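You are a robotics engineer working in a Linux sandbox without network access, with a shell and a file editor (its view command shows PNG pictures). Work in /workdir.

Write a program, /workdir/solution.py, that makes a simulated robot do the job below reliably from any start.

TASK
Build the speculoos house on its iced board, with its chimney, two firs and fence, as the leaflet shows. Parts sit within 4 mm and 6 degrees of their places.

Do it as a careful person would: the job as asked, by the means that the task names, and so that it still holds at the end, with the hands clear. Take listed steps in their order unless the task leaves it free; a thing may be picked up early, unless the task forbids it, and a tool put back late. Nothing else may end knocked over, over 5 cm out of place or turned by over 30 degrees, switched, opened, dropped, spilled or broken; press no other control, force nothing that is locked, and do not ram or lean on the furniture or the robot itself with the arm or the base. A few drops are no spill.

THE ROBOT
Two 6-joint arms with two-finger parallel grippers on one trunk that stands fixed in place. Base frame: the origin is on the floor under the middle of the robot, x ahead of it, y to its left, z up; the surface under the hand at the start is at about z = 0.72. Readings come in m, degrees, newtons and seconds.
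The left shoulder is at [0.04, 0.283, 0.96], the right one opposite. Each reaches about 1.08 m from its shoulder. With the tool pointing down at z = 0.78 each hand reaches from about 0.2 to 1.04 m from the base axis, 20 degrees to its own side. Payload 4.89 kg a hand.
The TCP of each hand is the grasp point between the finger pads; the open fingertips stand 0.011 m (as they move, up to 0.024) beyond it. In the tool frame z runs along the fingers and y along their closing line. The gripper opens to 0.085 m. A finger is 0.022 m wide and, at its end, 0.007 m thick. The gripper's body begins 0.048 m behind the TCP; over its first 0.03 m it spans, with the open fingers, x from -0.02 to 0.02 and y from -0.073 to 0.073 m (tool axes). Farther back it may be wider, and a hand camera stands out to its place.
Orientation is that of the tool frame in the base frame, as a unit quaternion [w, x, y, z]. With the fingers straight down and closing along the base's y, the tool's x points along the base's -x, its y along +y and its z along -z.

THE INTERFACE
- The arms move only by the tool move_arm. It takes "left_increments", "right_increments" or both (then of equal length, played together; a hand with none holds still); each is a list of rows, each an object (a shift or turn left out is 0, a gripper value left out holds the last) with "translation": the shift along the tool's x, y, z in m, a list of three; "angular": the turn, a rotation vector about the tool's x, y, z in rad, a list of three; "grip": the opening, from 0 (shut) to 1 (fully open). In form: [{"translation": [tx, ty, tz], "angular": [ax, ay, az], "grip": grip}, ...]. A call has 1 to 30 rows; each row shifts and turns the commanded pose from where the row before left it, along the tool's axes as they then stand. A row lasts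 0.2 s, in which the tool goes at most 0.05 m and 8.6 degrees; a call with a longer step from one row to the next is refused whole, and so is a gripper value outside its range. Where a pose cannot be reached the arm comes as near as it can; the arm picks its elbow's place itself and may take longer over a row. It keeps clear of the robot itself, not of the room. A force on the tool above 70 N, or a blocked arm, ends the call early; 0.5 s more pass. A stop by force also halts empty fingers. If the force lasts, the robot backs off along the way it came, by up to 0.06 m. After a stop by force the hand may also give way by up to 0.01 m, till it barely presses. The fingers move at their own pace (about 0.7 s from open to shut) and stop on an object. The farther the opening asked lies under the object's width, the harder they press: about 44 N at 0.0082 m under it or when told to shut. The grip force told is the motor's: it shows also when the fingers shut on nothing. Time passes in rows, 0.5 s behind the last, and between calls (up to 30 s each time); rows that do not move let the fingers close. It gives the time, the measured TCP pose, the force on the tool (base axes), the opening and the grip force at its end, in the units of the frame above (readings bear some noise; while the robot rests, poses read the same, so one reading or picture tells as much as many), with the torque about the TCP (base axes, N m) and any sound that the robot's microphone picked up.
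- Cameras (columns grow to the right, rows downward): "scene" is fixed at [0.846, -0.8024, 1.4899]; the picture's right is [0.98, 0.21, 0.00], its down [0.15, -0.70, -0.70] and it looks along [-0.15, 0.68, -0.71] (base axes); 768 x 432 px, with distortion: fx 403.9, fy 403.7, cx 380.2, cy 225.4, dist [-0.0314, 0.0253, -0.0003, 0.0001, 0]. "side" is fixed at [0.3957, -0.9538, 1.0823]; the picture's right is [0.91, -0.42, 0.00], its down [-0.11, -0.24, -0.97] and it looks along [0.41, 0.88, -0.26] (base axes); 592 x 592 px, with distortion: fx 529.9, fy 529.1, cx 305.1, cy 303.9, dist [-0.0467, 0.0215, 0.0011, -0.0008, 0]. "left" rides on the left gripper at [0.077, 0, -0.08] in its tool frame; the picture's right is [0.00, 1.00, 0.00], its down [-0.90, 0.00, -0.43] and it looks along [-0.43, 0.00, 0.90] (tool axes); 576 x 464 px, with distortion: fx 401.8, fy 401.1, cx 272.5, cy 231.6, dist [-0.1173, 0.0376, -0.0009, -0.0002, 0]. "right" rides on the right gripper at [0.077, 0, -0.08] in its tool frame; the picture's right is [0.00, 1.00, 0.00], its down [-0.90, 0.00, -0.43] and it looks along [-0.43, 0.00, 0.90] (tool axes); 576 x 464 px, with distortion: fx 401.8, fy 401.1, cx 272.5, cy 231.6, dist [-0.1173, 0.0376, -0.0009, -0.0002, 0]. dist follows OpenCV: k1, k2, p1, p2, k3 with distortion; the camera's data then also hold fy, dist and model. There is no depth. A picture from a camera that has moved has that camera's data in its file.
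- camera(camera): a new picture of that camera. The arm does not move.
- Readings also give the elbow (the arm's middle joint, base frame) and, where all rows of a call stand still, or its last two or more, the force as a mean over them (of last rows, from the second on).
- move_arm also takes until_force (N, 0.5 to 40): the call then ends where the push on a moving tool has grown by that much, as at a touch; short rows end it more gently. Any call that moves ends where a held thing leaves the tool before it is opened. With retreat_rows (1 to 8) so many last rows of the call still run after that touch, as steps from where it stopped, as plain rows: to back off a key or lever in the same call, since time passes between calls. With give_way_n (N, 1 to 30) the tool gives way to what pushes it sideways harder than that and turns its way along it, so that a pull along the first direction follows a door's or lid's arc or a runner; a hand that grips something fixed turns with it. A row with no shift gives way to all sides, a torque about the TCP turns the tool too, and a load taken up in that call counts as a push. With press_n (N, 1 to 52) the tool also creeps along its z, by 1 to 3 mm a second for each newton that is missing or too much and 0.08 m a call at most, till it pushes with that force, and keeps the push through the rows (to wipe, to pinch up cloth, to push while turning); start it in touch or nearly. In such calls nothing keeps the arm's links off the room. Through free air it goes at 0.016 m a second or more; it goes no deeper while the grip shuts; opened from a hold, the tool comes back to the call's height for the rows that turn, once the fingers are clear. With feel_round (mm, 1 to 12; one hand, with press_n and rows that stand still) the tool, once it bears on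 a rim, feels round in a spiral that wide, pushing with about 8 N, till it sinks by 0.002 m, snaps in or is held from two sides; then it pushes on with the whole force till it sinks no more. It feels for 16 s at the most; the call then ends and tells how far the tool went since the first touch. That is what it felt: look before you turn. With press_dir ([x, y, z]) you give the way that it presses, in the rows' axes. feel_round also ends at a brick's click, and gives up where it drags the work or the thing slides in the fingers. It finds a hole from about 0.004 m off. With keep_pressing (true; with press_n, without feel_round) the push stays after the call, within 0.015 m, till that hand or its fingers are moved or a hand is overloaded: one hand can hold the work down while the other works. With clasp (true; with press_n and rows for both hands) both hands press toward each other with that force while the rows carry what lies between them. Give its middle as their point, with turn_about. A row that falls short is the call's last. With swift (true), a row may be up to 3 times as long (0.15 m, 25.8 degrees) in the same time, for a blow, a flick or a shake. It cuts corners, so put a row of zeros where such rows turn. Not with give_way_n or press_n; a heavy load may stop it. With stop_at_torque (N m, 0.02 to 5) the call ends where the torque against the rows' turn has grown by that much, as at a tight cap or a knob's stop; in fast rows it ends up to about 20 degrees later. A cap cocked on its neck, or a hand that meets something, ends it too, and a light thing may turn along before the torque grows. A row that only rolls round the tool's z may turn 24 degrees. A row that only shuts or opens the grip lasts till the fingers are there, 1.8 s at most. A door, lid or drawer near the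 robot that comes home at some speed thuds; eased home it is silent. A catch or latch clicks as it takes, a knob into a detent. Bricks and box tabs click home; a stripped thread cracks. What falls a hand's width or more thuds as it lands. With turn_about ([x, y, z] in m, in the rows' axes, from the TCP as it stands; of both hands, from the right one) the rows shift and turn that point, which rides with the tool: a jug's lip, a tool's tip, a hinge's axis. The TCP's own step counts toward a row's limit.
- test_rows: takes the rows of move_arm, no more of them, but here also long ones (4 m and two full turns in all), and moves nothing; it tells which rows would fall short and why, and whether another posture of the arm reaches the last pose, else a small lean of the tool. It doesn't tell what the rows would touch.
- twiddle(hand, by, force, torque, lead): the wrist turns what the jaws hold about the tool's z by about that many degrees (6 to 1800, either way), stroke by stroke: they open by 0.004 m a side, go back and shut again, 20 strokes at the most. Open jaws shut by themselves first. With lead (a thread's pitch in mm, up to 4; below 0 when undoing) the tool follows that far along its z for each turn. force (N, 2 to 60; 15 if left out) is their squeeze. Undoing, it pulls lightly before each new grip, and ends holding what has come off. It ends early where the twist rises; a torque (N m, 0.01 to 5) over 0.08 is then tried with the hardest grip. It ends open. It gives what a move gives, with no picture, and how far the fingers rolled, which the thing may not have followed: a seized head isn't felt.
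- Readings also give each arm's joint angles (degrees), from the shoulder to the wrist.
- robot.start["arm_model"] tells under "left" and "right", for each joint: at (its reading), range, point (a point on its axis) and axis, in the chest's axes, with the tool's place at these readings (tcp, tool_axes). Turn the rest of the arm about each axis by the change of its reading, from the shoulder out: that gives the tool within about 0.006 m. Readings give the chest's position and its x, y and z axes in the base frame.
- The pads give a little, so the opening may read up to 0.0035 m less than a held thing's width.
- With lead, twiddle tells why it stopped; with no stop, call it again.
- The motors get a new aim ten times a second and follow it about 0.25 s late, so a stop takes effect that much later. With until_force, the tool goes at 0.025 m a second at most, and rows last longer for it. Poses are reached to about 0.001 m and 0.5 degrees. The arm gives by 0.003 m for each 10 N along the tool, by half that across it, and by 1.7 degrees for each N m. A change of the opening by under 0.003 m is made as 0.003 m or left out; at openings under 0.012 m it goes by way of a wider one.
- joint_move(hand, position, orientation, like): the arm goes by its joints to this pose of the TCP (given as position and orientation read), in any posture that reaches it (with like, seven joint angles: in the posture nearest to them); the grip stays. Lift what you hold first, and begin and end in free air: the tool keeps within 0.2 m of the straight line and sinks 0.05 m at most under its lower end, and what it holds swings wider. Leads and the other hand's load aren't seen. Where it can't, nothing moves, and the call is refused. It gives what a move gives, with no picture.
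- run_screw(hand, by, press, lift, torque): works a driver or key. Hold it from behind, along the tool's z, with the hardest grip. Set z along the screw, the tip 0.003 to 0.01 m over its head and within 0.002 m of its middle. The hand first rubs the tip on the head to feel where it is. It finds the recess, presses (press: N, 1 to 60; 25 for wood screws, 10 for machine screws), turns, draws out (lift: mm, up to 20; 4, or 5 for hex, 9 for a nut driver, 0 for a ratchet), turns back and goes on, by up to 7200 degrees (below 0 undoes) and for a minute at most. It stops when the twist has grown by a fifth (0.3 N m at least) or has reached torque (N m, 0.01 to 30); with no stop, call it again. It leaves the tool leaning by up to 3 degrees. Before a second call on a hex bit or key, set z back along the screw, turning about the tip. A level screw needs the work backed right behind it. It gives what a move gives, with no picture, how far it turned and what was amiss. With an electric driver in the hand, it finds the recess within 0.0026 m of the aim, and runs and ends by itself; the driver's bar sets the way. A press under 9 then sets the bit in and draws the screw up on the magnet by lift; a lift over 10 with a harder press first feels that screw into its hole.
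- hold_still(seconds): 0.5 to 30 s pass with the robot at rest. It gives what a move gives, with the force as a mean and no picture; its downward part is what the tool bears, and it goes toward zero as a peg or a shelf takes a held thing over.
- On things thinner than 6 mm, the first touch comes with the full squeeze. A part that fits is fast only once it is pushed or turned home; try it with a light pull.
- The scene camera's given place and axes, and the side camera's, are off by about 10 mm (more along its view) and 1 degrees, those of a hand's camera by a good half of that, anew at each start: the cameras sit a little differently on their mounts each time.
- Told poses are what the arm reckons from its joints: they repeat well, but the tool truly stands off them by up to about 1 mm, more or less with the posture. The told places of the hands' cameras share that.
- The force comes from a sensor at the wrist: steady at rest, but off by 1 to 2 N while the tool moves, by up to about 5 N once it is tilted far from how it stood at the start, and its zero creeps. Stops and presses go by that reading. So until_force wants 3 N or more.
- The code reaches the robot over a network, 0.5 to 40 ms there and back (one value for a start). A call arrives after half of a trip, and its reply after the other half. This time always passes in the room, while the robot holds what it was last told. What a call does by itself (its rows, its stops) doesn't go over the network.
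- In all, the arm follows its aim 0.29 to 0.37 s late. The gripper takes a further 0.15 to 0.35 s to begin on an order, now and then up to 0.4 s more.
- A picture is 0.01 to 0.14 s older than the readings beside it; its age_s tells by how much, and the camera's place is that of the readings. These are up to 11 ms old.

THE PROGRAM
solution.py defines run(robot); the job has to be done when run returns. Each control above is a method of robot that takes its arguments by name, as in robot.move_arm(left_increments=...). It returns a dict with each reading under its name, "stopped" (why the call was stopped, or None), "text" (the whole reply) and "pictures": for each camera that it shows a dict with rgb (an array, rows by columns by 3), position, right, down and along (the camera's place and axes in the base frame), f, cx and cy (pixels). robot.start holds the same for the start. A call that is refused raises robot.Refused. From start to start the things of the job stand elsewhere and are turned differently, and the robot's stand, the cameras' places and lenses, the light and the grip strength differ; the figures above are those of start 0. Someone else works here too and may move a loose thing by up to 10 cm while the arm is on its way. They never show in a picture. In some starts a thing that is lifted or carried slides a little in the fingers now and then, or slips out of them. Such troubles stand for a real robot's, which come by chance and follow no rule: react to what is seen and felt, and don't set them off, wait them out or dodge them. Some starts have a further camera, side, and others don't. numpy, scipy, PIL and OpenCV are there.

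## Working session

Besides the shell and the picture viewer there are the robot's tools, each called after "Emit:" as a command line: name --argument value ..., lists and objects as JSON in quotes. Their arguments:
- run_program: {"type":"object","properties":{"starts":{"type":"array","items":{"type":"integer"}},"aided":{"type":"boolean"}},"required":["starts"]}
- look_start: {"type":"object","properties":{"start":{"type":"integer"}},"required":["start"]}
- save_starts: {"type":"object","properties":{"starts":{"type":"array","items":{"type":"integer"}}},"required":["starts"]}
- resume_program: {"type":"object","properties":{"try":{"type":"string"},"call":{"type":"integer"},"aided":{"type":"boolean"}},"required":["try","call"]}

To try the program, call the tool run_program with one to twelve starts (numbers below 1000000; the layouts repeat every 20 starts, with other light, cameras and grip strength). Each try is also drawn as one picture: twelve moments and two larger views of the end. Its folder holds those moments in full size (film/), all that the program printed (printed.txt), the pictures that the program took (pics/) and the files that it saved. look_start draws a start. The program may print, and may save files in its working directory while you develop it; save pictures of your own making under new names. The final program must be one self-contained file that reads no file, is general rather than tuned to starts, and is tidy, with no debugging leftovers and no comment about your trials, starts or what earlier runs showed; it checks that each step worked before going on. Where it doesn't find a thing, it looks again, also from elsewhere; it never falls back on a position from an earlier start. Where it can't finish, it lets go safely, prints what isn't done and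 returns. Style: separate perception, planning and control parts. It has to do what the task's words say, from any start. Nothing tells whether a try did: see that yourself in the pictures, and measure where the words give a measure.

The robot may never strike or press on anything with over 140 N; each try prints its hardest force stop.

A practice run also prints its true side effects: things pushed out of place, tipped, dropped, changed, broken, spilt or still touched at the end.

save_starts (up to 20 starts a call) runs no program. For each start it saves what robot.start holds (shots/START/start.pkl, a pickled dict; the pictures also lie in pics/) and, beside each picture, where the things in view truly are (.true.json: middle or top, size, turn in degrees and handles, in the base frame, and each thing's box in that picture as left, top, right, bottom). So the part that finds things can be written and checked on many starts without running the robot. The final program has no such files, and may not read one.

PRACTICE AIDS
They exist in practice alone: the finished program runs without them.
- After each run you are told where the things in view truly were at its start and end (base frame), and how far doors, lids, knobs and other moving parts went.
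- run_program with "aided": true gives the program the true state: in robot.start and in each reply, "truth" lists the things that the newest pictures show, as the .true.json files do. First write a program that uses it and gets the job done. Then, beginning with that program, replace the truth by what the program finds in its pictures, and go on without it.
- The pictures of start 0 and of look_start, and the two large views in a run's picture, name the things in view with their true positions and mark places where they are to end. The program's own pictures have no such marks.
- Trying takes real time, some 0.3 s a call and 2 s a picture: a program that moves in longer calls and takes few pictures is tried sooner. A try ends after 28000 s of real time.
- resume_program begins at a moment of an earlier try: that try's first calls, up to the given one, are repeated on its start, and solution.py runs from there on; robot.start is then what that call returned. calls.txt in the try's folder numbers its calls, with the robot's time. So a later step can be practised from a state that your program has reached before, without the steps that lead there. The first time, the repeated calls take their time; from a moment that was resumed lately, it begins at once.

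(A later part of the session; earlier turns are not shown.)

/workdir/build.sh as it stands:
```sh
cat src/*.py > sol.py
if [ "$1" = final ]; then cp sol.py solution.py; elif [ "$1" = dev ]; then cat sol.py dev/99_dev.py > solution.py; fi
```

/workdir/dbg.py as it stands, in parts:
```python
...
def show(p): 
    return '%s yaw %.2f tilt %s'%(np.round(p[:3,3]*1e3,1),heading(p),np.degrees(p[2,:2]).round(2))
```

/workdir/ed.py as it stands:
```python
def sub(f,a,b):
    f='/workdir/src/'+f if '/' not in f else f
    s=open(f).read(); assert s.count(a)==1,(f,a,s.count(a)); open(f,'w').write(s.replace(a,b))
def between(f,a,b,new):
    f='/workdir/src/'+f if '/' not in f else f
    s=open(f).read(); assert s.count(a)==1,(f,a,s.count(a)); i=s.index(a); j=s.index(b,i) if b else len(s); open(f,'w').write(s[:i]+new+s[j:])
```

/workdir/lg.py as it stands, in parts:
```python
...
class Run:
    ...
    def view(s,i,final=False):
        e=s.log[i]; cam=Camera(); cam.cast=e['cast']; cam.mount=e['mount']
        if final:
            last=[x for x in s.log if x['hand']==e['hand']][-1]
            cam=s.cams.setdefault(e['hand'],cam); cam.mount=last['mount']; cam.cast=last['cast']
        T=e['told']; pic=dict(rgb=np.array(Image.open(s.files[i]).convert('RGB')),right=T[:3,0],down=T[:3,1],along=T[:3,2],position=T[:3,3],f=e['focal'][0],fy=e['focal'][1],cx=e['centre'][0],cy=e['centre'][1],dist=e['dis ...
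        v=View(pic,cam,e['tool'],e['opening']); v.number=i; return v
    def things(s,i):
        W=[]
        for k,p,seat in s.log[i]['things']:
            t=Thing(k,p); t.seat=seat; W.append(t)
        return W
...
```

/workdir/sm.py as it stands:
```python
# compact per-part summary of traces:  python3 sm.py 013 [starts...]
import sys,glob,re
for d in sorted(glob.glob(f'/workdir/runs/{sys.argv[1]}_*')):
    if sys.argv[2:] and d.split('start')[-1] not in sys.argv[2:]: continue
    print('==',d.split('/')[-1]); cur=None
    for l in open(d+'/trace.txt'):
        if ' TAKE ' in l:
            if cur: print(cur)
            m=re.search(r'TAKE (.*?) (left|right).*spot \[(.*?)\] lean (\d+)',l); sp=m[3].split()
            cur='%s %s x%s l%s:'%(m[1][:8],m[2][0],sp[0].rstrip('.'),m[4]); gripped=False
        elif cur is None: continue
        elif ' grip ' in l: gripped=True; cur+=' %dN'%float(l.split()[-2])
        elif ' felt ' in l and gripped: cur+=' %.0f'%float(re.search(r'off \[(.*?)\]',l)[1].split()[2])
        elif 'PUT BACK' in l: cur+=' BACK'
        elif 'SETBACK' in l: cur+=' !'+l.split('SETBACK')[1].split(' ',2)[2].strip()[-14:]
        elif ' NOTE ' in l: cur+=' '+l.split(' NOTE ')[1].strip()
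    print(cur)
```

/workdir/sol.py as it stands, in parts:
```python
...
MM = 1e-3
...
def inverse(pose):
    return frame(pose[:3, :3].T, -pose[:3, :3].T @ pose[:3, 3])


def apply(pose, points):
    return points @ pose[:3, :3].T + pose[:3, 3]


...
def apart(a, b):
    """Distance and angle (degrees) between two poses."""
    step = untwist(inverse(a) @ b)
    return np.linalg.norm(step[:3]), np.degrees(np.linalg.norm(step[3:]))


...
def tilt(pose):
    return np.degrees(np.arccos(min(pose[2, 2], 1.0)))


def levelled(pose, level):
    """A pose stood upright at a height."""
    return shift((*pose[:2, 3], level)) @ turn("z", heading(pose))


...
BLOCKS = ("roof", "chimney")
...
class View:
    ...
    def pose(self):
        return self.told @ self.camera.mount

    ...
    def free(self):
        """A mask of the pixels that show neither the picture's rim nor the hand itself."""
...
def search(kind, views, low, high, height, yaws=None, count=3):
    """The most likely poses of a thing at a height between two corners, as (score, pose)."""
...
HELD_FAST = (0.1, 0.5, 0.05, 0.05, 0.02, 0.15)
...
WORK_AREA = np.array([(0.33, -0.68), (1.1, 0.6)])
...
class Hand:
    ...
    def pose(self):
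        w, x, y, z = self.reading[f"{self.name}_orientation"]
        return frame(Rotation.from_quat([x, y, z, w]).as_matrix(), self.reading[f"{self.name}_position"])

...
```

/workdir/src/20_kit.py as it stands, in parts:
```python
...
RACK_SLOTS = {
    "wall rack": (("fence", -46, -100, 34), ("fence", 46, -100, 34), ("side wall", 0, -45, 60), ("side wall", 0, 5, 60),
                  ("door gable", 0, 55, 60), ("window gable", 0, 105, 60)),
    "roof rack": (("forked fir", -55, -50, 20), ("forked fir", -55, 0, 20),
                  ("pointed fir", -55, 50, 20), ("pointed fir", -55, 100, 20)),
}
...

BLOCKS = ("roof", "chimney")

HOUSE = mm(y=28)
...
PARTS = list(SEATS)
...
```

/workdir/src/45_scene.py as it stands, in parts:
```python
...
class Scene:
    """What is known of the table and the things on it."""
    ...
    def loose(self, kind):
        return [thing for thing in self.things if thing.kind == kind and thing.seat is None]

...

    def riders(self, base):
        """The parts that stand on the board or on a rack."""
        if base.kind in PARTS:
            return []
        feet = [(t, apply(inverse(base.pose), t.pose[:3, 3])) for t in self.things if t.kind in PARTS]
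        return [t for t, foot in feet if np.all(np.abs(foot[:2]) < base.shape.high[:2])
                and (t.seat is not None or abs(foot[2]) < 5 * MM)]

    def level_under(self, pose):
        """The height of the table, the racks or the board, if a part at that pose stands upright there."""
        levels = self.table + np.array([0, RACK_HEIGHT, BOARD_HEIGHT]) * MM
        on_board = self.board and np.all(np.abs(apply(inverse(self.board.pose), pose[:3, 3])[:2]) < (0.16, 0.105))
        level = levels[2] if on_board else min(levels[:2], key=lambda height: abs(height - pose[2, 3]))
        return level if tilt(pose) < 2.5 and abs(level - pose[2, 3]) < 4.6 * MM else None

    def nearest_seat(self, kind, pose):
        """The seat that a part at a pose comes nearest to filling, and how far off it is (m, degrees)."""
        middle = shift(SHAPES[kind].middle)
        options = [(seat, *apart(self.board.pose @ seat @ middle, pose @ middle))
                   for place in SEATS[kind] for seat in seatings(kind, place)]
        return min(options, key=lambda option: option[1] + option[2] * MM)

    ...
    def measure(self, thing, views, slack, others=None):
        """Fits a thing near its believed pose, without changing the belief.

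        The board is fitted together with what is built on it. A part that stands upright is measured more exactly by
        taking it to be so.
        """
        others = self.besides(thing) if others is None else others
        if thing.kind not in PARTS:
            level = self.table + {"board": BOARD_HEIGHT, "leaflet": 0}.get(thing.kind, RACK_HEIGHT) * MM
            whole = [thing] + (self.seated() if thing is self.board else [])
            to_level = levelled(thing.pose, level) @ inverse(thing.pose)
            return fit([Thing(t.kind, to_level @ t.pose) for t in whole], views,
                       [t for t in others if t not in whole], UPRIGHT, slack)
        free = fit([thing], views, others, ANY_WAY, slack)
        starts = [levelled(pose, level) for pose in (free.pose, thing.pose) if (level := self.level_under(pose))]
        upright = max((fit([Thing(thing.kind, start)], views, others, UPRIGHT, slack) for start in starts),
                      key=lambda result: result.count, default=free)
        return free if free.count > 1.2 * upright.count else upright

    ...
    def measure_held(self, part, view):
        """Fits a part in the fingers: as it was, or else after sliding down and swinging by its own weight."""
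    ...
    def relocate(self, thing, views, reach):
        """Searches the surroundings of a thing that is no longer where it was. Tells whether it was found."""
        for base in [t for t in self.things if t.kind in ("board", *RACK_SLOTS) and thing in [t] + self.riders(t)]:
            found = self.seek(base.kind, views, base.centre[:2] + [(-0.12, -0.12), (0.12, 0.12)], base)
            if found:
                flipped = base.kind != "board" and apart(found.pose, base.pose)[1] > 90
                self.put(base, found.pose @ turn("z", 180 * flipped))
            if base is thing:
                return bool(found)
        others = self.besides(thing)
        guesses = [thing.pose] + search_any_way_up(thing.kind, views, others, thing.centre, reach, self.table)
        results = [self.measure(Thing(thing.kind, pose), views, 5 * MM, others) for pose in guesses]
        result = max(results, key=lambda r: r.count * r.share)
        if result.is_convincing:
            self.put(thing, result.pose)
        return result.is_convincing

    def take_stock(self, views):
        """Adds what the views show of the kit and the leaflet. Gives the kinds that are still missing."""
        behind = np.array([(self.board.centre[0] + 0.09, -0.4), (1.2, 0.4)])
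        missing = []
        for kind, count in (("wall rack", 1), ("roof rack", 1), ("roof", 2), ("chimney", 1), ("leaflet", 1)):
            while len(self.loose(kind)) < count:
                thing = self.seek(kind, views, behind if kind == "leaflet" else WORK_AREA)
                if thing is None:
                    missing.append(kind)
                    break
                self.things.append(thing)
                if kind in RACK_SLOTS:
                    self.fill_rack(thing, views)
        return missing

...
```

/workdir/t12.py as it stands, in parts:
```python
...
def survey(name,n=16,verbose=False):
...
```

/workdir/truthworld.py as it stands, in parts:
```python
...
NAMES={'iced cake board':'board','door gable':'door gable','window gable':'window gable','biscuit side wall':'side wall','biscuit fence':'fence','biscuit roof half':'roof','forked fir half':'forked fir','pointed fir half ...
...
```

```bash
cd /workdir && cat > t14.py <<'EOF'
from t12 import *
_fit=sol.fit
def fit2(things,views,*a,**k):
    r=_fit(things,views,*a,**k)
    if things[0].kind in BLOCKS: print(things[0].kind,[v.number for v in views],'from',show(things[0].pose),'to',show(r.pose),r.count,r.expected,a[1][2])
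    return r
sol.fit=fit2
for s in sys.argv[1:]:
    r,sc,vs,res=survey('013_start'+s)
    print([(t['name'],t['centre'],t['yaw'],t['tilt']) for t in r.log[1]['truth'] if NAMES.get(t['name']) in BLOCKS])
EOF
OMP_NUM_THREADS=1 python3 t14.py 118 104 102
```

```text
roof [8, 1] from [ 735.1 -345.9  724.5] yaw -89.56 tilt [0. 0.] to [ 735.9 -345.3  727.8] yaw -89.72 tilt [ 0.1 -0.2] 561 584 6
roof [8, 1] from [ 735.9 -345.3  729. ] yaw -89.72 tilt [0. 0.] to [ 735.9 -345.2  728.7] yaw -89.66 tilt [-0. -0.] 557 584 0.7
roof [8, 1] from [ 735.1 -345.9  720. ] yaw -89.56 tilt [0. 0.] to [ 735.8 -345.7  720.7] yaw -89.76 tilt [ 0. -0.] 95 95 0.7
roof [1] from [ 605.  -345.9  724.5] yaw -89.56 tilt [0. 0.] to [ 605.6 -345.2  728.2] yaw -89.84 tilt [ 0.2 -0.5] 260 265 6
roof [1] from [ 605.6 -345.2  729. ] yaw -89.84 tilt [0. 0.] to [ 605.8 -345.   729.1] yaw -89.78 tilt [ 0. -0.] 259 267 0.7
roof [1] from [ 605.  -345.9  720. ] yaw -89.56 tilt [0. 0.] to [ 605.  -346.4  720. ] yaw -89.40 tilt [0. 0.] 45 46 0.7
chimney [15, 0, 13] from [844.  166.  724.5] yaw 143.16 tilt [0. 0.] to [823.9 166.4 722.5] yaw 159.53 tilt [29.4  5.4] 164 531 6
chimney [15, 0, 13] from [844. 166. 720.] yaw 143.16 tilt [0. 0.] to [844.4 164.9 719. ] yaw 143.87 tilt [ 0. -0.] 132 585 0.7
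chimney [15] from [844.  166.  724.5] yaw 143.16 tilt [0. 0.] to [841.6 165.8 723.3] yaw 140.32 tilt [2.9 3.1] 43 213 6
chimney [15] from [844. 166. 720.] yaw 143.16 tilt [0. 0.] to [845.4 165.9 720. ] yaw 142.29 tilt [0. 0.] 46 216 0.7
chimney [15, 0] from [900.  210.  724.5] yaw -130.94 tilt [0. 0.] to [891.7 203.7 742.3] yaw -122.59 tilt [6.4 3. ] 128 336 6
chimney [15, 0] from [900. 210. 720.] yaw -130.94 tilt [0. 0.] to [902.1 209.5 720.2] yaw -119.77 tilt [0. 0.] 100 341 0.7
chimney [15] from [900.  210.  724.5] yaw -130.94 tilt [0. 0.] to [889.8 206.5 727.1] yaw -109.31 tilt [ 8.5 -6.3] 65 161 6
chimney [15] from [900. 210. 720.] yaw -130.94 tilt [0. 0.] to [901.  210.1 720.1] yaw -122.81 tilt [0. 0.] 44 178 0.7
chimney [15, 0, 13] from [844.  190.  724.5] yaw -130.94 tilt [0. 0.] to [825.  206.7 711.7] yaw -142.08 tilt [ 22.6 -35.1] 181 555 6
chimney [15, 0, 13] from [844. 190. 720.] yaw -130.94 tilt [0. 0.] to [843.9 190.2 719.5] yaw -123.09 tilt [ 0. -0.] 105 499 0.7
chimney [15] from [844.  190.  724.5] yaw -130.94 tilt [0. 0.] to [840.9 188.9 723.1] yaw -101.11 tilt [ 0.7 -2.2] 40 188 6
chimney [15] from [840.9 188.9 720. ] yaw -101.11 tilt [0. 0.] to [842.9 188.5 720. ] yaw -103.68 tilt [-0. -0.] 30 102 0.7
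chimney [15] from [844. 190. 720.] yaw -130.94 tilt [0. 0.] to [844.  190.8 720. ] yaw -128.65 tilt [0. 0.] 33 201 0.7
chimney [0] from [1044.   324.   724.5] yaw -169.12 tilt [0. 0.] to [1045.3  323.4  724.6] yaw -166.81 tilt [-2.1  1.3] 40 100 6
chimney [0] from [1045.3  323.4  729. ] yaw -166.81 tilt [0. 0.] to [1040.   322.3  729. ] yaw -166.61 tilt [-0.  0.] 42 102 0.7
chimney [0] from [1044.  324.  720.] yaw -169.12 tilt [0. 0.] to [1046.9  325.4  720. ] yaw -166.91 tilt [-0.  0.] 41 101 0.7
chimney [0] from [1044.   324.   724.5] yaw -169.12 tilt [0. 0.] to [1045.3  323.4  724.6] yaw -166.81 tilt [-2.1  1.3] 40 100 6
chimney [0] from [1045.3  323.4  729. ] yaw -166.81 tilt [0. 0.] to [1040.   322.3  729. ] yaw -166.61 tilt [-0.  0.] 42 102 0.7
chimney [0] from [1044.  324.  720.] yaw -169.12 tilt [0. 0.] to [1046.9  325.4  720. ] yaw -166.91 tilt [-0.  0.] 41 101 0.7
[('biscuit roof half', [0.607, -0.345, 0.741], -90.0, 0), ('biscuit roof half', [0.737, -0.345, 0.741], -90.0, 0), ('biscuit chimney', [0.435, -0.289, 0.742], -30.0, 0)]
roof [1] from [ 616.8 -393.2  724.5] yaw -84.98 tilt [0. 0.] to [ 615.3 -393.4  731.8] yaw -85.71 tilt [-0.2  1.1] 253 330 6
roof [1] from [ 615.3 -393.4  729. ] yaw -85.71 tilt [0. 0.] to [ 615.7 -393.4  729.1] yaw -86.38 tilt [-0. -0.] 346 374 0.7
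roof [1] from [ 616.8 -393.2  720. ] yaw -84.98 tilt [0. 0.] to [ 614.7 -396.4  720. ] yaw -86.13 tilt [0. 0.] 41 42 0.7
roof [1] from [ 746.9 -387.3  724.5] yaw -89.56 tilt [0. 0.] to [ 745.9 -388.   723.7] yaw -87.09 tilt [ 1.1 -2.2] 214 230 6
roof [1] from [ 745.9 -388.   720. ] yaw -87.09 tilt [0. 0.] to [ 747.3 -388.2  720. ] yaw -87.17 tilt [ 0. -0.] 50 52 0.7
roof [1] from [ 746.9 -387.3  720. ] yaw -89.56 tilt [0. 0.] to [ 747.4 -388.3  720. ] yaw -87.85 tilt [ 0. -0.] 50 51 0.7
chimney [1] from [ 836.  -244.   724.5] yaw -6.87 tilt [0. 0.] to [ 836.  -239.7  723.8] yaw 1.39 tilt [-1.8  1.7] 57 175 6
chimney [1] from [ 836.  -239.7  720. ] yaw 1.39 tilt [0. 0.] to [ 839.4 -231.5  720. ] yaw 0.63 tilt [-0. -0.] 31 89 0.7
chimney [1] from [ 836. -244.  720.] yaw -6.87 tilt [0. 0.] to [ 839.6 -240.7  720. ] yaw -3.84 tilt [-0. -0.] 31 91 0.7
chimney [1] from [ 836.  -244.   724.5] yaw -6.87 tilt [0. 0.] to [ 836.  -239.7  723.8] yaw 1.39 tilt [-1.8  1.7] 57 175 6
chimney [1] from [ 836.  -239.7  720. ] yaw 1.39 tilt [0. 0.] to [ 839.4 -231.5  720. ] yaw 0.63 tilt [-0. -0.] 31 89 0.7
chimney [1] from [ 836. -244.  720.] yaw -6.87 tilt [0. 0.] to [ 839.6 -240.7  720. ] yaw -3.84 tilt [-0. -0.] 31 91 0.7
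chimney [1] from [ 828.  -232.   724.5] yaw -83.22 tilt [0. 0.] to [ 829.6 -230.8  725. ] yaw -88.04 tilt [-4.  -1.4] 56 143 6
chimney [1] from [ 828. -232.  720.] yaw -83.22 tilt [0. 0.] to [ 832.4 -232.5  720. ] yaw -88.28 tilt [-0. -0.] 26 86 0.7
chimney [1] from [ 828.  -232.   724.5] yaw -83.22 tilt [0. 0.] to [ 829.6 -230.8  725. ] yaw -88.04 tilt [-4.  -1.4] 56 143 6
chimney [1] from [ 828. -232.  720.] yaw -83.22 tilt [0. 0.] to [ 832.4 -232.5  720. ] yaw -88.28 tilt [-0. -0.] 26 86 0.7
chimney [15, 0] from [842.  158.  724.5] yaw 0.00 tilt [0. 0.] to [841.9 150.8 724.9] yaw 1.33 tilt [1.7 3.6] 68 250 6
chimney [15, 0] from [842. 158. 720.] yaw 0.00 tilt [0. 0.] to [847.  155.4 719.9] yaw 0.64 tilt [ 0. -0.] 58 230 0.7
chimney [15] from [842.  158.  724.5] yaw 0.00 tilt [0. 0.] to [843.9 157.2 725.4] yaw -0.68 tilt [-1.3 -1.4] 58 143 6
chimney [15] from [843.9 157.2 729. ] yaw -0.68 tilt [0. 0.] to [843.8 150.  729. ] yaw -0.11 tilt [0. 0.] 32 89 0.7
chimney [15] from [842. 158. 720.] yaw 0.00 tilt [0. 0.] to [846.  150.3 720. ] yaw 0.25 tilt [-0.  0.] 32 89 0.7
chimney [15] from [1044.  -246.   724.5] yaw 114.53 tilt [0. 0.] to [1044.1 -251.4  725.4] yaw 120.00 tilt [0.4 3.1] 38 154 6
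chimney [15] from [1044. -246.  720.] yaw 114.53 tilt [0. 0.] to [1053.9 -265.3  720.2] yaw 120.84 tilt [0. 0.] 27 105 0.7
chimney [15] from [1044.  -246.   724.5] yaw 114.53 tilt [0. 0.] to [1044.1 -251.4  725.4] yaw 120.00 tilt [0.4 3.1] 38 154 6
chimney [15] from [1044. -246.  720.] yaw 114.53 tilt [0. 0.] to [1053.9 -265.3  720.2] yaw 120.84 tilt [0. 0.] 27 105 0.7
[('biscuit roof half', [0.617, -0.393, 0.741], -86.0, 0), ('biscuit roof half', [0.747, -0.385, 0.741], -86.0, 0), ('biscuit chimney', [0.482, -0.322, 0.742], -47.0, 0)]
roof [8, 1] from [ 800.1 -366.6  724.5] yaw 59.59 tilt [0. 0.] to [ 800.6 -368.1  727.1] yaw 61.24 tilt [ 4.9 -1. ] 352 365 6
roof [8, 1] from [ 800.1 -366.6  720. ] yaw 59.59 tilt [0. 0.] to [ 800.7 -367.8  720.2] yaw 61.58 tilt [ 0. -0.] 407 432 0.7
roof [1] from [ 581.3 -345.9  724.5] yaw 110.01 tilt [0. 0.] to [ 577.5 -349.2  717.5] yaw 108.91 tilt [ 6.3 -0. ] 205 235 6
roof [1] from [ 581.3 -345.9  720. ] yaw 110.01 tilt [0. 0.] to [ 579.3 -351.8  720. ] yaw 109.75 tilt [0. 0.] 74 79 0.7
chimney [2, 1] from [ 586.  -250.   724.5] yaw -6.87 tilt [0. 0.] to [ 587.1 -245.6  731.1] yaw -3.55 tilt [0.7 2.8] 259 340 6
chimney [2, 1] from [ 586. -250.  720.] yaw -6.87 tilt [0. 0.] to [ 586.4 -247.7  729.4] yaw -3.13 tilt [ 0. -0.] 253 306 0.7
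[('biscuit roof half', [0.581, -0.346, 0.741], 110.0, 0), ('biscuit roof half', [0.8, -0.365, 0.741], 60.0, 0), ('biscuit chimney', [0.587, -0.246, 0.751], 177.0, 0)]
```

```bash
cd /workdir && cat > /tmp/e.py <<'EOF'
from ed import *
between('45_scene.py','    def level_under(self, pose):','    def nearest_seat','''    def base_under(self, point):
        """The board or the rack that lies under a point; or None."""
        return next((t for t in self.things if t.kind in BASES
                     and np.all(np.abs(apply(inverse(t.pose), point)[:2]) < t.shape.high[:2])), None)

    def stood_up(self, pose):
        """A part's pose made upright on what lies under it, in a list that is empty if it is far from that."""
        base = self.base_under(pose[:3, 3])
        level = base.pose[2, 3] if base else self.table
        return [levelled(pose, level)] if tilt(pose) < 8 and abs(level - pose[2, 3]) < 14 * MM else []

''')
between('45_scene.py','    def riders(self, base):','    def base_under','''    def riders(self, base):
        """The parts that stand on the board or on a rack."""
        return [t for t in self.things if t.kind in PARTS and self.base_under(t.pose[:3, 3]) is base
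                and (t.seat is not None or abs(t.pose[2, 3] - base.pose[2, 3]) < 5 * MM)]

''')
sub('45_scene.py','''        starts = [levelled(pose, level) for pose in (free.pose, thing.pose) if (level := self.level_under(pose))]
''','''        starts = self.stood_up(free.pose) + self.stood_up(thing.pose)
''')
sub('45_scene.py','''t.kind in ("board", *RACK_SLOTS) and thing''','''t.kind in BASES and thing''')
sub('20_kit.py','''BLOCKS = ("roof", "chimney")
''','''BASES = ("board", *RACK_SLOTS)
BLOCKS = ("roof", "chimney")
''')
EOF
python3 /tmp/e.py; sh build.sh; export OMP_NUM_THREADS=1; sed -i 's/r,sc,vs,res=survey(.013_start.+s); print/r,sc,vs,res=survey("013_start"+s,18 if s in "104 118 117 116" else 16); print/' t12.py;  (python3 t12.py 116 117 118 101 102 103 > /tmp/a.txt 2>&1 & python3 t12.py 104 105 107 109 111 113 > /tmp/b.txt 2>&1; wait); cat /tmp/a.txt /tmp/b.txt
```

```text
116 11s ((True, True), [], ['wall rack [-3.3  0.2  1.6] y0.0 t0.0', 'fence [-3.5 -0.5  0.7] y-0.1 t0.0', 'side wall [-3.4  0.1  1.4] y0.1 t0.0', 'side wall [-3.1 -0.2  1.7] y-0.0 t0.0', 'door gable [-4.   0.6  1.6] y-0.1 t0.0', 'window gable [-3.7  0.5  1.5] y-0.1 t0.0'])
117 10s ((True, True), [], ['wall rack [-3.   1.5  1.5] y0.1 t0.0', 'fence [-2.5  1.6  0.6] y-0.1 t0.0', 'side wall [-2.9  1.6  1.3] y-0.5 t0.0', 'side wall [-2.6  1.5  1.4] y0.3 t0.0'])
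118 11s ((True, True), [], [])
101 10s ((True, True), [], ['fence [-4.  0.  1.] y2.4 t0.0'])
102 10s ((True, True), [], ['roof [ 0.1 -4.   2.2] y0.6 t0.0'])
103 9s ((True, True), [], [])
104 11s ((True, True), ['chimney'], [])
105 9s ((True, True), [], ['side wall [-3.4 -0.   0.3] y0.1 t0.0'])
107 10s ((True, True), [], ['wall rack [-2.5 -0.4  0.6] y0.3 t0.0'])
109 11s ((True, True), [], ['roof [-0.6 -2.   0.6] y0.8 t3.1'])
111 11s ((True, True), [], ['chimney [ 0.2 -1.4 -0.2] y0.5 t3.2'])
113 9s ((True, True), [], [])
```

```bash
cd /workdir && cat > t15.py <<'EOF'
from t12 import *
r=Run('013_start104')
print([(i,e['hand']) for i,e in enumerate(r.log[:20])])
vs=[r.view(i,final=True) for i in range(18)]
for sel in ([1],[17],[1,17],list(range(18))):
    print(sel,[(round(float(s),2),show(p)) for s,p in search('chimney',[vs[i] for i in sel],*WORK_AREA,.7245,None,4)])
EOF
OMP_NUM_THREADS=1 python3 t15.py; grep chimney runs/013_start104/trace.txt | head -20; python3 lg.py 013_start104 1 17
```

```text
[(0, 'left'), (1, 'right'), (2, 'right'), (3, 'right'), (4, 'right'), (5, 'right'), (6, 'right'), (7, 'right'), (8, 'right'), (9, 'left'), (10, 'left'), (11, 'left'), (12, 'left'), (13, 'left'), (14, 'left'), (15, 'left'), (16, 'left'), (17, 'left'), (18, 'left'), (19, 'left')]
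[1] [(0.6, '[ 520.  -180.   724.5] yaw -6.87 tilt [0. 0.]'), (0.57, '[696.   30.  724.5] yaw 95.44 tilt [0. 0.]'), (0.52, '[530.  -34.  724.5] yaw -178.66 tilt [0. 0.]'), (0.52, '[700.   74.  724.5] yaw 76.35 tilt [0. 0.]')]
[17] [(0.64, '[836.  174.  724.5] yaw -35.50 tilt [0. 0.]'), (0.58, '[942.  102.  724.5] yaw -45.05 tilt [0. 0.]'), (0.57, '[914.  124.  724.5] yaw -45.05 tilt [0. 0.]'), (0.57, '[826.  184.  724.5] yaw -45.05 tilt [0. 0.]')]
[1, 17] [(0.64, '[836.  174.  724.5] yaw -35.50 tilt [0. 0.]'), (0.6, '[ 520.  -180.   724.5] yaw -6.87 tilt [0. 0.]'), (0.58, '[942.  102.  724.5] yaw -45.05 tilt [0. 0.]'), (0.57, '[914.  124.  724.5] yaw -45.05 tilt [0. 0.]')]
[0, 1, 2, 3, 4, 5, 6, 7, 8, 9, 10, 11, 12, 13, 14, 15, 16, 17] [(0.59, '[ 836.  -240.   724.5] yaw 95.44 tilt [0. 0.]'), (0.57, '[ 982.  -248.   724.5] yaw -178.66 tilt [0. 0.]'), (0.55, '[1084.  -110.   724.5] yaw -140.49 tilt [0. 0.]'), (0.54, '[ 846.  -250.   724.5] yaw -6.87 tilt [0. 0.]')]
  83.3    fit chimney [15, 0] [  2.8 -11.9 -17.4] [-6.6 -4.3  6.5] 0.33 115 
  83.3    fit chimney [8] [ 1.9 13.   3.5] [13.  -7.1  3.7] 0.61 104 
  83.3 chimney [1090.8 -121.3  728. ] y-137.6 t[ 7.4 12.7] 
```

View /workdir/v/a.png

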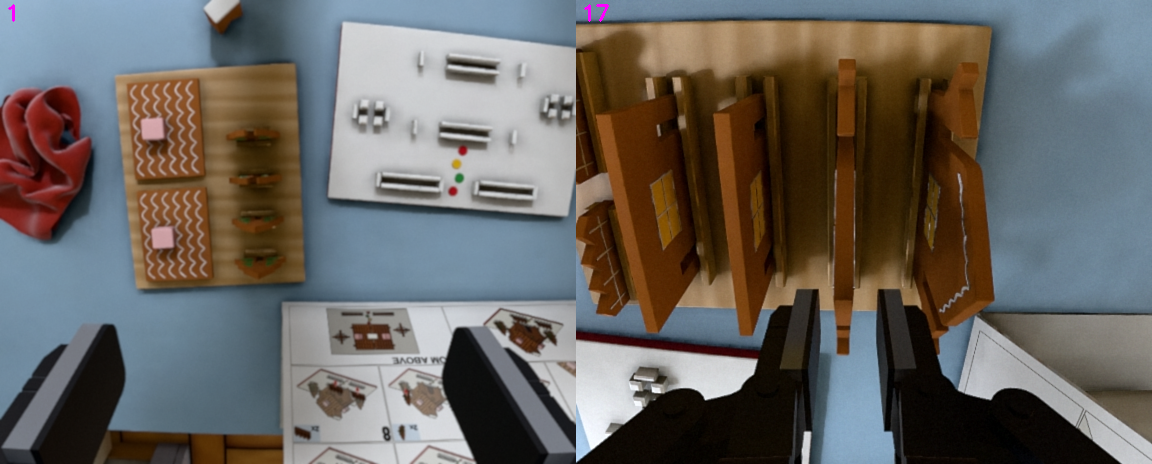

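```bash
cd /workdir && cat > /tmp/e.py <<'EOF'
from ed import *
sub('45_scene.py','''(("wall rack", 1), ("roof rack", 1), ("roof", 2), ("chimney", 1), ("leaflet", 1))''','''(("leaflet", 1), ("wall rack", 1), ("roof rack", 1), ("roof", 2), ("chimney", 1))''')
EOF
python3 /tmp/e.py; sh build.sh; cat > t16.py <<'EOF'
# measure_held against truth
from lg import *
import sys,time
np.set_printoptions(suppress=True,linewidth=200,precision=1)
def scene_at(r,i):
    sc=Scene(); sc.things=r.things(i); sc.board=sc.loose('board')[0]; return sc
if __name__=='__main__':
  for s in sys.argv[1:]:
    r=Run('013_start'+s); prev=None; n=0; bad=0; weak=0
    for i,e in enumerate(r.log):
        if not e['held']: prev=None; continue
        kind,hold=e['held']; sc=scene_at(r,i)
        if prev is None:
            H0=hold; idx=min((k for k,t in enumerate(sc.things) if t.kind==kind),key=lambda k:apart(sc.things[k].pose,e['tool']@hold)[0])
        part=sc.things[idx]; part.pose=e['tool']@H0
        ts=[t for t in e['truth'] or [] if NAMES.get(t['name'])==kind]
        if not ts: continue
        t=min(ts,key=lambda t:np.linalg.norm(part.centre-t['centre'])); d=(np.array(t['centre'])-part.centre)*1e3
        if prev is None: d0=d; t0=t['tilt']-tilt(part.pose)
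        prev=1
        v=r.view(i); res=sc.measure_held(part,v); m=(apply(res.pose,part.shape.middle)-part.centre)*1e3
        n+=1; true=d-d0; weak+=not res.is_convincing
        if abs(true[2])>2 or np.abs(m).max()>1.2 or not res.is_convincing:
            print(s,i,kind,'true',true,'tilt %.0f'%(t['tilt']-tilt(part.pose)-t0),'meas',m,'rot %.1f'%apart(res.pose,part.pose)[1],res.count,res.expected,flush=True)
    print(s,'held pictures',n,'weak',weak)
EOF
export OMP_NUM_THREADS=1;  (python3 t16.py 116 117 118 101 102 103 > /tmp/a.txt 2>&1 & python3 t16.py 104 105 107 109 111 113 > /tmp/b.txt 2>&1; wait); cat /tmp/a.txt /tmp/b.txt
```

```text
116 held pictures 0 weak 0
117 51 roof true [ 0.4  0.1 -0.7] tilt 1 meas [0.2 0.1 0.1] rot 0.2 145 285
117 52 roof true [ 0.7  0.5 -0.7] tilt 1 meas [0.4 0.2 0.3] rot 0.1 148 296
117 held pictures 18 weak 2
118 33 side wall true [ 0.7 -0.7  0.6] tilt -0 meas [ 2.7 -0.2 -6.5] rot 0.7 73 92
118 34 side wall true [ 0.4 -0.7 -0.2] tilt 0 meas [ 1.5 -0.3 -8.5] rot 2.3 50 72
118 39 side wall true [ 1.4 -0.1 -0.4] tilt -0 meas [ 0.5 -0.5 -5.7] rot 3.6 81 98
118 40 side wall true [ 0.5 -0.6 -1.2] tilt -0 meas [ 1.7 -0.7 -2.6] rot 0.9 75 98
118 45 roof true [ 1.3  4.3 -1.4] tilt 1 meas [-0.3 -0.4 -3. ] rot 1.0 106 150
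118 46 roof true [ 1.9  4.  -0.7] tilt 1 meas [-0.4 -0.7 -2.8] rot 0.2 104 131
118 50 roof true [0. 0. 0.] tilt 0 meas [1.4 0.1 0. ] rot 0.1 285 373
118 held pictures 18 weak 0
101 18 door gable true [0. 0. 0.] tilt 0 meas [-1.7 -0.3 -0. ] rot 0.2 81 104
101 24 window gable true [0. 0. 0.] tilt 0 meas [-1.8 -0.3 -0. ] rot 0.2 75 100
101 30 side wall true [0. 0. 0.] tilt 0 meas [-2.1 -0.1 -0. ] rot 0.1 118 139
101 36 side wall true [0. 0. 0.] tilt 0 meas [-1.9  0.  -0. ] rot 0.0 98 120
101 43 roof true [ 0.   0.5 -0.3] tilt 1 meas [-2. -0. -0.] rot 0.0 212 344
101 44 roof true [ 0.   0.8 -0.6] tilt 1 meas [-1.8  0.3 -0.1] rot 0.0 231 361
101 48 roof true [0. 0. 0.] tilt 0 meas [-0.8  0.1  0. ] rot 0.0 150 365
101 49 roof true [-0.2  1.7 -1.1] tilt 2 meas [ 1.5 -0.1 -0. ] rot 0.0 110 269
101 50 roof true [-0.4  1.3 -1.8] tilt 2 meas [ 0.1 -0.  -0. ] rot 0.0 56 287
101 55 chimney true [-0.5  0.9 -0.1] tilt 2 meas [0.1 0.6 0.2] rot 0.0 63 123
101 56 chimney true [-0.5  1.9 -0.4] tilt 2 meas [0.  0.6 0.2] rot 0.0 44 110
101 72 pointed fir true [0. 0. 0.] tilt 0 meas [-0.3  0.   0. ] rot 0.0 4 19
101 74 pointed fir true [-0.9  0.5 -0.7] tilt -0 meas [-2.  -0.2 -9.8] rot 17.7 32 40
101 84 fence true [0. 0. 0.] tilt 0 meas [-1.8 -0.2 -0. ] rot 0.1 71 84
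101 90 fence true [0. 0. 0.] tilt 0 meas [-1.5 -0.2  0. ] rot 0.1 73 125
101 held pictures 39 weak 6
102 44 roof true [0. 0. 0.] tilt 0 meas [ 1.3  0.5 -0. ] rot 0.1 197 371
102 50 roof true [0. 0. 0.] tilt 0 meas [ 1.3  1.2 -2.4] rot 0.1 248 334
102 51 roof true [-0.3 -1.5 -1.6] tilt 1 meas [-0.3 -0.5 -3.2] rot 0.5 233 342
102 52 roof true [-1.  -1.  -1.4] tilt 2 meas [-0.2 -0.2 -3.2] rot 0.2 266 380
102 81 pointed fir true [ 0.5 -0.8  0.1] tilt 0 meas [ 2.5 -0.9 -4.3] rot 8.4 64 64
102 held pictures 39 weak 1
103 26 window gable true [ 0.2 -0.7 -3.2] tilt -0 meas [-1.1  0.5 -4.8] rot 0.7 59 67
103 35 side wall true [0. 0. 0.] tilt 0 meas [-1.4 -0.  -0. ] rot 0.1 47 61
103 41 side wall true [0. 0. 0.] tilt 0 meas [-1.3  0.  -0. ] rot 0.1 55 60
103 42 side wall true [-0.5 -0.4 -0. ] tilt -1 meas [-1.3  0.7 -0. ] rot 0.1 34 49
103 47 roof true [0. 0. 0.] tilt 0 meas [1.3 1.1 0.2] rot 0.1 219 380
103 48 roof true [ 0.5  1.  -1.4] tilt 0 meas [-0.4 -0.4 -0.1] rot 0.0 157 320
103 49 roof true [-0.1  0.4 -1.4] tilt 0 meas [0.4 0.4 0.2] rot 0.1 82 325
103 54 roof true [-1.6  2.  -3.2] tilt -6 meas [-1.6  2.4 -5.8] rot 7.0 188 268
103 55 roof true [-1.1  2.  -3. ] tilt -7 meas [-0.  -0.2 -0.1] rot 0.0 54 390
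103 60 chimney true [ 0.1  0.2 -0.4] tilt 0 meas [ 0.5  0.7 -0. ] rot 0.0 60 115
103 71 forked fir true [0. 0. 0.] tilt 0 meas [-0.4  0.1  0. ] rot 0.0 24 69
103 97 fence true [-0.6 -0.7 -0.5] tilt -0 meas [-0.3 -0.3 -0. ] rot 0.1 30 69
103 held pictures 42 weak 6
104 18 door gable true [0. 0. 0.] tilt 0 meas [1.3 0.1 0. ] rot 0.3 77 105
104 19 door gable true [ 1.3 -0.8 -0.6] tilt -1 meas [ 2.1  0.1 -0. ] rot 0.5 83 101
104 20 door gable true [ 0.4 -0.4 -0.4] tilt -1 meas [ 1.4  0.2 -0. ] rot 0.5 77 103
104 24 window gable true [0. 0. 0.] tilt 0 meas [ 0.9  0.1 -0. ] rot 0.2 50 98
104 25 window gable true [-0.1  0.3 -0.1] tilt 0 meas [ 1.5  0.  -0. ] rot 0.3 71 93
104 26 window gable true [ 0.2 -0.4 -0.2] tilt 0 meas [ 1.2  0.1 -0. ] rot 0.3 62 94
104 30 side wall true [0. 0. 0.] tilt 0 meas [ 1.7  2.7 -5.8] rot 3.0 104 134
104 36 side wall true [0. 0. 0.] tilt 0 meas [ 1.6 -0.   0. ] rot 0.2 61 113
104 37 side wall true [ 1.9  0.5 -0.9] tilt -0 meas [ 0.3  0.5 -8.4] rot 4.8 81 106
104 38 side wall true [ 1.7  0.5 -1. ] tilt -0 meas [ 1.4  1.  -2.9] rot 2.2 91 113
104 held pictures 12 weak 2
105 19 door gable true [-0.4 -0.3 -3.9] tilt -0 meas [-1.7  0.2 -2.6] rot 0.8 101 106
105 20 door gable true [-0.7 -0.3 -3.5] tilt -0 meas [-1.7  0.1 -7.6] rot 0.2 101 108
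105 24 door gable true [-1.4 -0.3 -4.8] tilt 0 meas [  4.3  -0.3 -16.3] rot 6.7 106 128
105 25 door gable true [-0.5 -0.4 -5.4] tilt 0 meas [-1.3 -0.2 -5.2] rot 0.4 88 105
105 35 window gable true [ -0.8  -1.6 -19.1] tilt 1 meas [ -1.8   0.2 -11.9] rot 2.7 120 126
105 36 window gable true [ -1.2  -1.1 -19. ] tilt 1 meas [-1.7  0.3 -9.9] rot 3.7 110 128
105 40 window gable true [-20.4 -46.3 -37.7] tilt -1 meas [0. 0. 0.] rot 0.0 0 85
105 held pictures 14 weak 1
107 32 side wall true [ 1.1 -0.  -0.8] tilt 1 meas [ 0.7 -0.6 -2.3] rot 1.8 41 62
107 36 side wall true [ 1.2 -1.1 -0.3] tilt 0 meas [ 1.5 -1.  -8.1] rot 3.0 34 36
107 37 side wall true [ 1.3 -1.4 -0.7] tilt 1 meas [ 0.4 -0.3 -2.3] rot 2.6 41 47
107 47 roof true [0. 0. 0.] tilt 0 meas [-1.  -0.7 -3.1] rot 0.6 158 168
107 48 roof true [ 0.8  1.1 -1.5] tilt -0 meas [-0.2 -0.7 -3.1] rot 0.6 106 124
107 49 roof true [0.1 0.2 0.1] tilt 1 meas [ 0.8 -0.3 -2.1] rot 2.1 153 188
107 52 roof true [0. 0. 0.] tilt 0 meas [-0.6  0.3 -3.9] rot 0.2 157 168
107 53 roof true [-0.6  1.4 -1.2] tilt 4 meas [-1.2 -0.9 -2.6] rot 0.3 112 145
107 54 roof true [-0.8  0.6 -1.2] tilt 4 meas [-0.6 -2.  -2.6] rot 0.7 120 138
107 55 roof true [ 0.5  0.3 -0.5] tilt 3 meas [ 1.5  0.3 -2.1] rot 1.4 175 193
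107 held pictures 25 weak 0
109 18 door gable true [0. 0. 0.] tilt 0 meas [ -0.3   5.3 -15.6] rot 6.0 102 117
109 32 side wall true [ 0.7 -0.2 -0.9] tilt 1 meas [  3.3   0.3 -15.2] rot 2.8 77 99
109 38 side wall true [ 0.1 -1.1 -0.9] tilt -0 meas [ 0.9 -0.4 -5.5] rot 1.3 101 116
109 44 roof true [-0.2 -0.9  0.4] tilt 1 meas [-0.6 -0.1  0.1] rot 0.1 98 268
109 45 roof true [-0.3 -1.3  0.6] tilt -0 meas [ 0.1 -0.6  0. ] rot 0.1 112 371
109 49 roof true [ 0.3 -0.3  0.1] tilt 1 meas [-1.5  0.  -0.2] rot 0.2 175 288
109 50 roof true [ 0.6 -0.1  0.3] tilt 0 meas [-1.3 -0.1  0.1] rot 0.1 86 277
109 55 roof true [ 0.4  0.8 -0.6] tilt 1 meas [-0.1  1.6 -3.1] rot 0.4 259 353
109 56 roof true [-0.5  0.5 -0.4] tilt 1 meas [-0.1  1.1 -3.3] rot 0.1 306 386
109 66 forked fir true [0. 0. 0.] tilt 0 meas [-0.1  3.4 -4.5] rot 5.7 58 70
109 68 forked fir true [ 0.7 -0.2  0.1] tilt -0 meas [ -0.    1.6 -12.8] rot 3.3 51 54
109 78 pointed fir true [0. 0. 0.] tilt 0 meas [ 0.1 -0.  -0. ] rot 0.0 24 33
109 79 pointed fir true [-1.3  1.2  0.7] tilt 0 meas [ -9.9   0.3 -21.8] rot 40.0 39 49
109 80 pointed fir true [-0.7  1.  -0.4] tilt -0 meas [-0.   0.5  0. ] rot 0.0 16 21
109 85 pointed fir true [-0.2  0.6  0.1] tilt -0 meas [  4.9   0.5 -18.6] rot 33.1 97 113
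109 held pictures 43 weak 5
111 25 window gable true [-0.2 -0.5 -2.7] tilt 0 meas [ 0.4 -0.  -0.1] rot 0.1 34 47
111 26 window gable true [-0.3  0.  -3.3] tilt 1 meas [ 0.3 -2.5 -2.1] rot 1.6 59 65
111 31 side wall true [ -5.2  -2.9 -37.7] tilt 11 meas [0. 0. 0.] rot 0.0 0 52
111 held pictures 8 weak 1
113 31 side wall true [ 0.2 -1.  -0.1] tilt -0 meas [ 2.4 -1.5 -4.9] rot 1.1 95 106
113 32 side wall true [ 0.4 -0.6 -0.4] tilt -0 meas [ 1.6 -1.7 -6.1] rot 2.4 86 110
113 37 side wall true [ 0.6 -0.7 -0.8] tilt -0 meas [ 2.3 -1.8 -5.8] rot 1.4 91 101
113 38 side wall true [ 0.7  0.6 -0.2] tilt 1 meas [ 0.8 -0.9 -4.2] rot 2.7 71 99
113 43 roof true [-0.1 -1.   0.9] tilt 2 meas [ 0.  -0.6  0.4] rot 0.2 102 385
113 44 roof true [ 0.2 -1.2  1. ] tilt 2 meas [ 0.2 -0.5  0.3] rot 0.1 89 391
113 51 roof true [0. 0. 0.] tilt 0 meas [-0.4  0.1 -0. ] rot 0.0 153 387
113 57 chimney true [0. 0. 0.] tilt 0 meas [-0.6  0.8  0.1] rot 0.0 68 156
113 58 chimney true [ 0.4 -0.3 -0.6] tilt 2 meas [-0.5  0.4  0.1] rot 0.0 14 135
113 59 chimney true [ 1.   0.1 -3.2] tilt 2 meas [-0.9  0.1  0. ] rot 0.0 60 117
113 63 chimney true [ 0.7 -0.2  0.2] tilt 2 meas [-0.8  0.6  0.1] rot 0.1 16 127
113 64 chimney true [ 0.4  0.  -0.1] tilt 2 meas [-0.5  0.7  0.1] rot 0.0 45 122
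113 69 forked fir true [-0.5  0.5 -0.3] tilt 0 meas [-0.8  2.8 -6.8] rot 3.8 66 69
113 74 forked fir true [0. 0. 0.] tilt 0 meas [ -1.1   3.7 -11.7] rot 7.0 63 70
113 75 forked fir true [ 0.2 -0.7 -3.7] tilt 0 meas [ -0.4   4.4 -18.1] rot 5.7 82 88
113 76 forked fir true [ 0.6 -0.5 -4. ] tilt -0 meas [ -0.2   3.8 -16.4] rot 6.7 73 85
113 held pictures 30 weak 8
```

```bash
cd /workdir
python3 sm.py 013 | cut -c1-110 | paste -sd'|' | sed 's/|==/\n==/g'
```

```text
== 013_start101|door gab l x0 l0: 6N 3|window g l x0 l0: 31N 4|side wal l x0 l0: 9N 3|side wal l x0 l0: 25N 3|roof l x12 l20: 11N 3|roof r x12 l0: 10N 4|chimney r x0 l10: 11N 5|forked f l x0 l0: 8N 3|forked f r x0 l0: 5N 3|pointed  r x20 l10: 31N 3|pointed  r x-18 l0: 9N 3|fence l x18 l0: 6N 3|fence l x18 l0: 6N 3
== 013_start102|door gab l x0 l0: 7N 10 10 3|window g l x0 l0: 8N 10 3|side wal l x0 l0: 9N 3|side wal l x0 l0: 9N 3|roof l x12 l10: !roof had moved|roof l x12 l10: 11N 3|roof r x12 l0: 14N 4|chimney r x0 l0: 14N 4|forked f r x0 l0: 6N 3|forked f r x0 l0: 32N 3|pointed  r x-18 l0: 10N 3|pointed  r x-18 l0: 33N 3|fence l x18 l0: 9N 11 11 3|fence l x18 l0: 8N 3
== 013_start103|door gab l x0 l0: 10N 10 3|window g l x0 l0: 8N 14 6 6 6 6 6 6 ! did not go in BACK -0 15|window g l x0 l0: 7N 10 3|side wal l x0 l0: 6N 3|side wal l x0 l0: 7N 3|roof r x12 l0: 8N 3|roof r x12 l0: 9N 7 4|chimney r x0 l0: 9N 4|forked f r x0 l0: 7N 3|forked f r x0 l0: 5N 3|pointed  r x-18 l0: 5N 3|pointed  r x-18 l0: 7N 3|fence l x18 l0: 25N 3|fence l x-18 l0: 7N 4
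== 013_start104|door gab l x0 l0: 9N 3|window g l x0 l0: 40N 11 11 4|side wal l x0 l0: 11N 3|side wal l x0 l0: 7N 38 37 37 36 37 37 37 ! did not go in BACK 1 11|side wal l x0 l0: !wall had moved|side wal l x0 l0: !wall had moved
== 013_start105|door gab l x0 l0: 9N 7 7 6 7 6 6 6 ! did not go in BACK -0 13|door gab l x0 l0: 31N 8 8 9 8 8 9 8 ! did not go in BACK 0 15|door gab l x0 l0: 37N 4|window g l x0 l0: 9N 14 13 13 13 13 14 14 ! did not go in BACK -0 22|window g l x0 l0: 8N !e measured one BACK 0 !dow gable fell
== 013_start107|door gab l x0 l0: 24N 11 11 11 4|window g l x0 l0: 7N 12 11 8 7 6 5|side wal l x0 l0: 7N 58 33 32 30 29 28 29 ! did not go in BACK -0 3|side wal l x0 l0: 6N 2|side wal l x0 l0: 7N 3|roof r x12 l30: 16N !oard had moved BACK -0 10|roof r x12 l30: 16N !oard had moved BACK 0 10|roof r x12 l30: 17N !oard had moved BACK 1 10
== 013_start109|door gab l x0 l0: 30N 3|window g l x0 l10: 8N 11 11 9 3|side wal l x0 l10: 30N 3|side wal l x0 l0: 9N 3|roof l x12 l20: 13N !oard had moved BACK -0 10|roof l x12 l10: 15N 4|roof r x12 l0: 13N 3|chimney r x0 l0: 12N 5|forked f r x0 l10: 31N 3|forked f r x0 l0: 8N 3|pointed  r x18 l0: 29N 3|pointed  r x-18 l0: 9N 3|fence l x18 l0: 31N 3|fence l x-18 l0: 9N 11 12 3
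== 013_start111|door gab l x0 l0: 22N 3|window g l x0 l40: 6N 14 12 10 7 5|side wal r x0 l10: 5N !e measured one BACK -0 !side wall fell
== 013_start113|door gab l x0 l0: 10N 11 10 10 9 3|window g l x0 l0: 12N 12 11 4|side wal l x0 l0: 11N 3|side wal l x0 l0: 42N 3|roof l x12 l0: 19N 3|roof r x12 l0: !roof had moved|roof r x12 l0: 19N 4|chimney r x0 l0: 20N 8 7 8 7 7 6 6 ! did not go in BACK -0 13|chimney r x0 l0: 17N 4|forked f r x0 l0: 12N 3|forked f r x0 l0: 42N 7 7 7 7 7 7 7 ! did not go in BACK 0 14|forked f r x0 l0: ! fir had moved|forked f r x0 l0: ! fir had moved
== 013_start116|door gab r x0 l0: !annot be found
== 013_start117|door gab l x-25 l10: 5N 3|window g l x0 l50: 4N 3|side wal r x-14 l20: 6N 3|side wal l x14 l20: 4N 3|roof r x12 l30: 12N 3|roof r x12 l10: 7N 3 !y to its place
== 013_start118|door gab l x0 l0: 10N 4|window g l x0 l0: 12N 3|side wal l x0 l0: 39N 4|side wal l x0 l0: 11N 3|roof r x12 l30: 17N 2|roof r x12 l0: 18N 4 !y to its place
```

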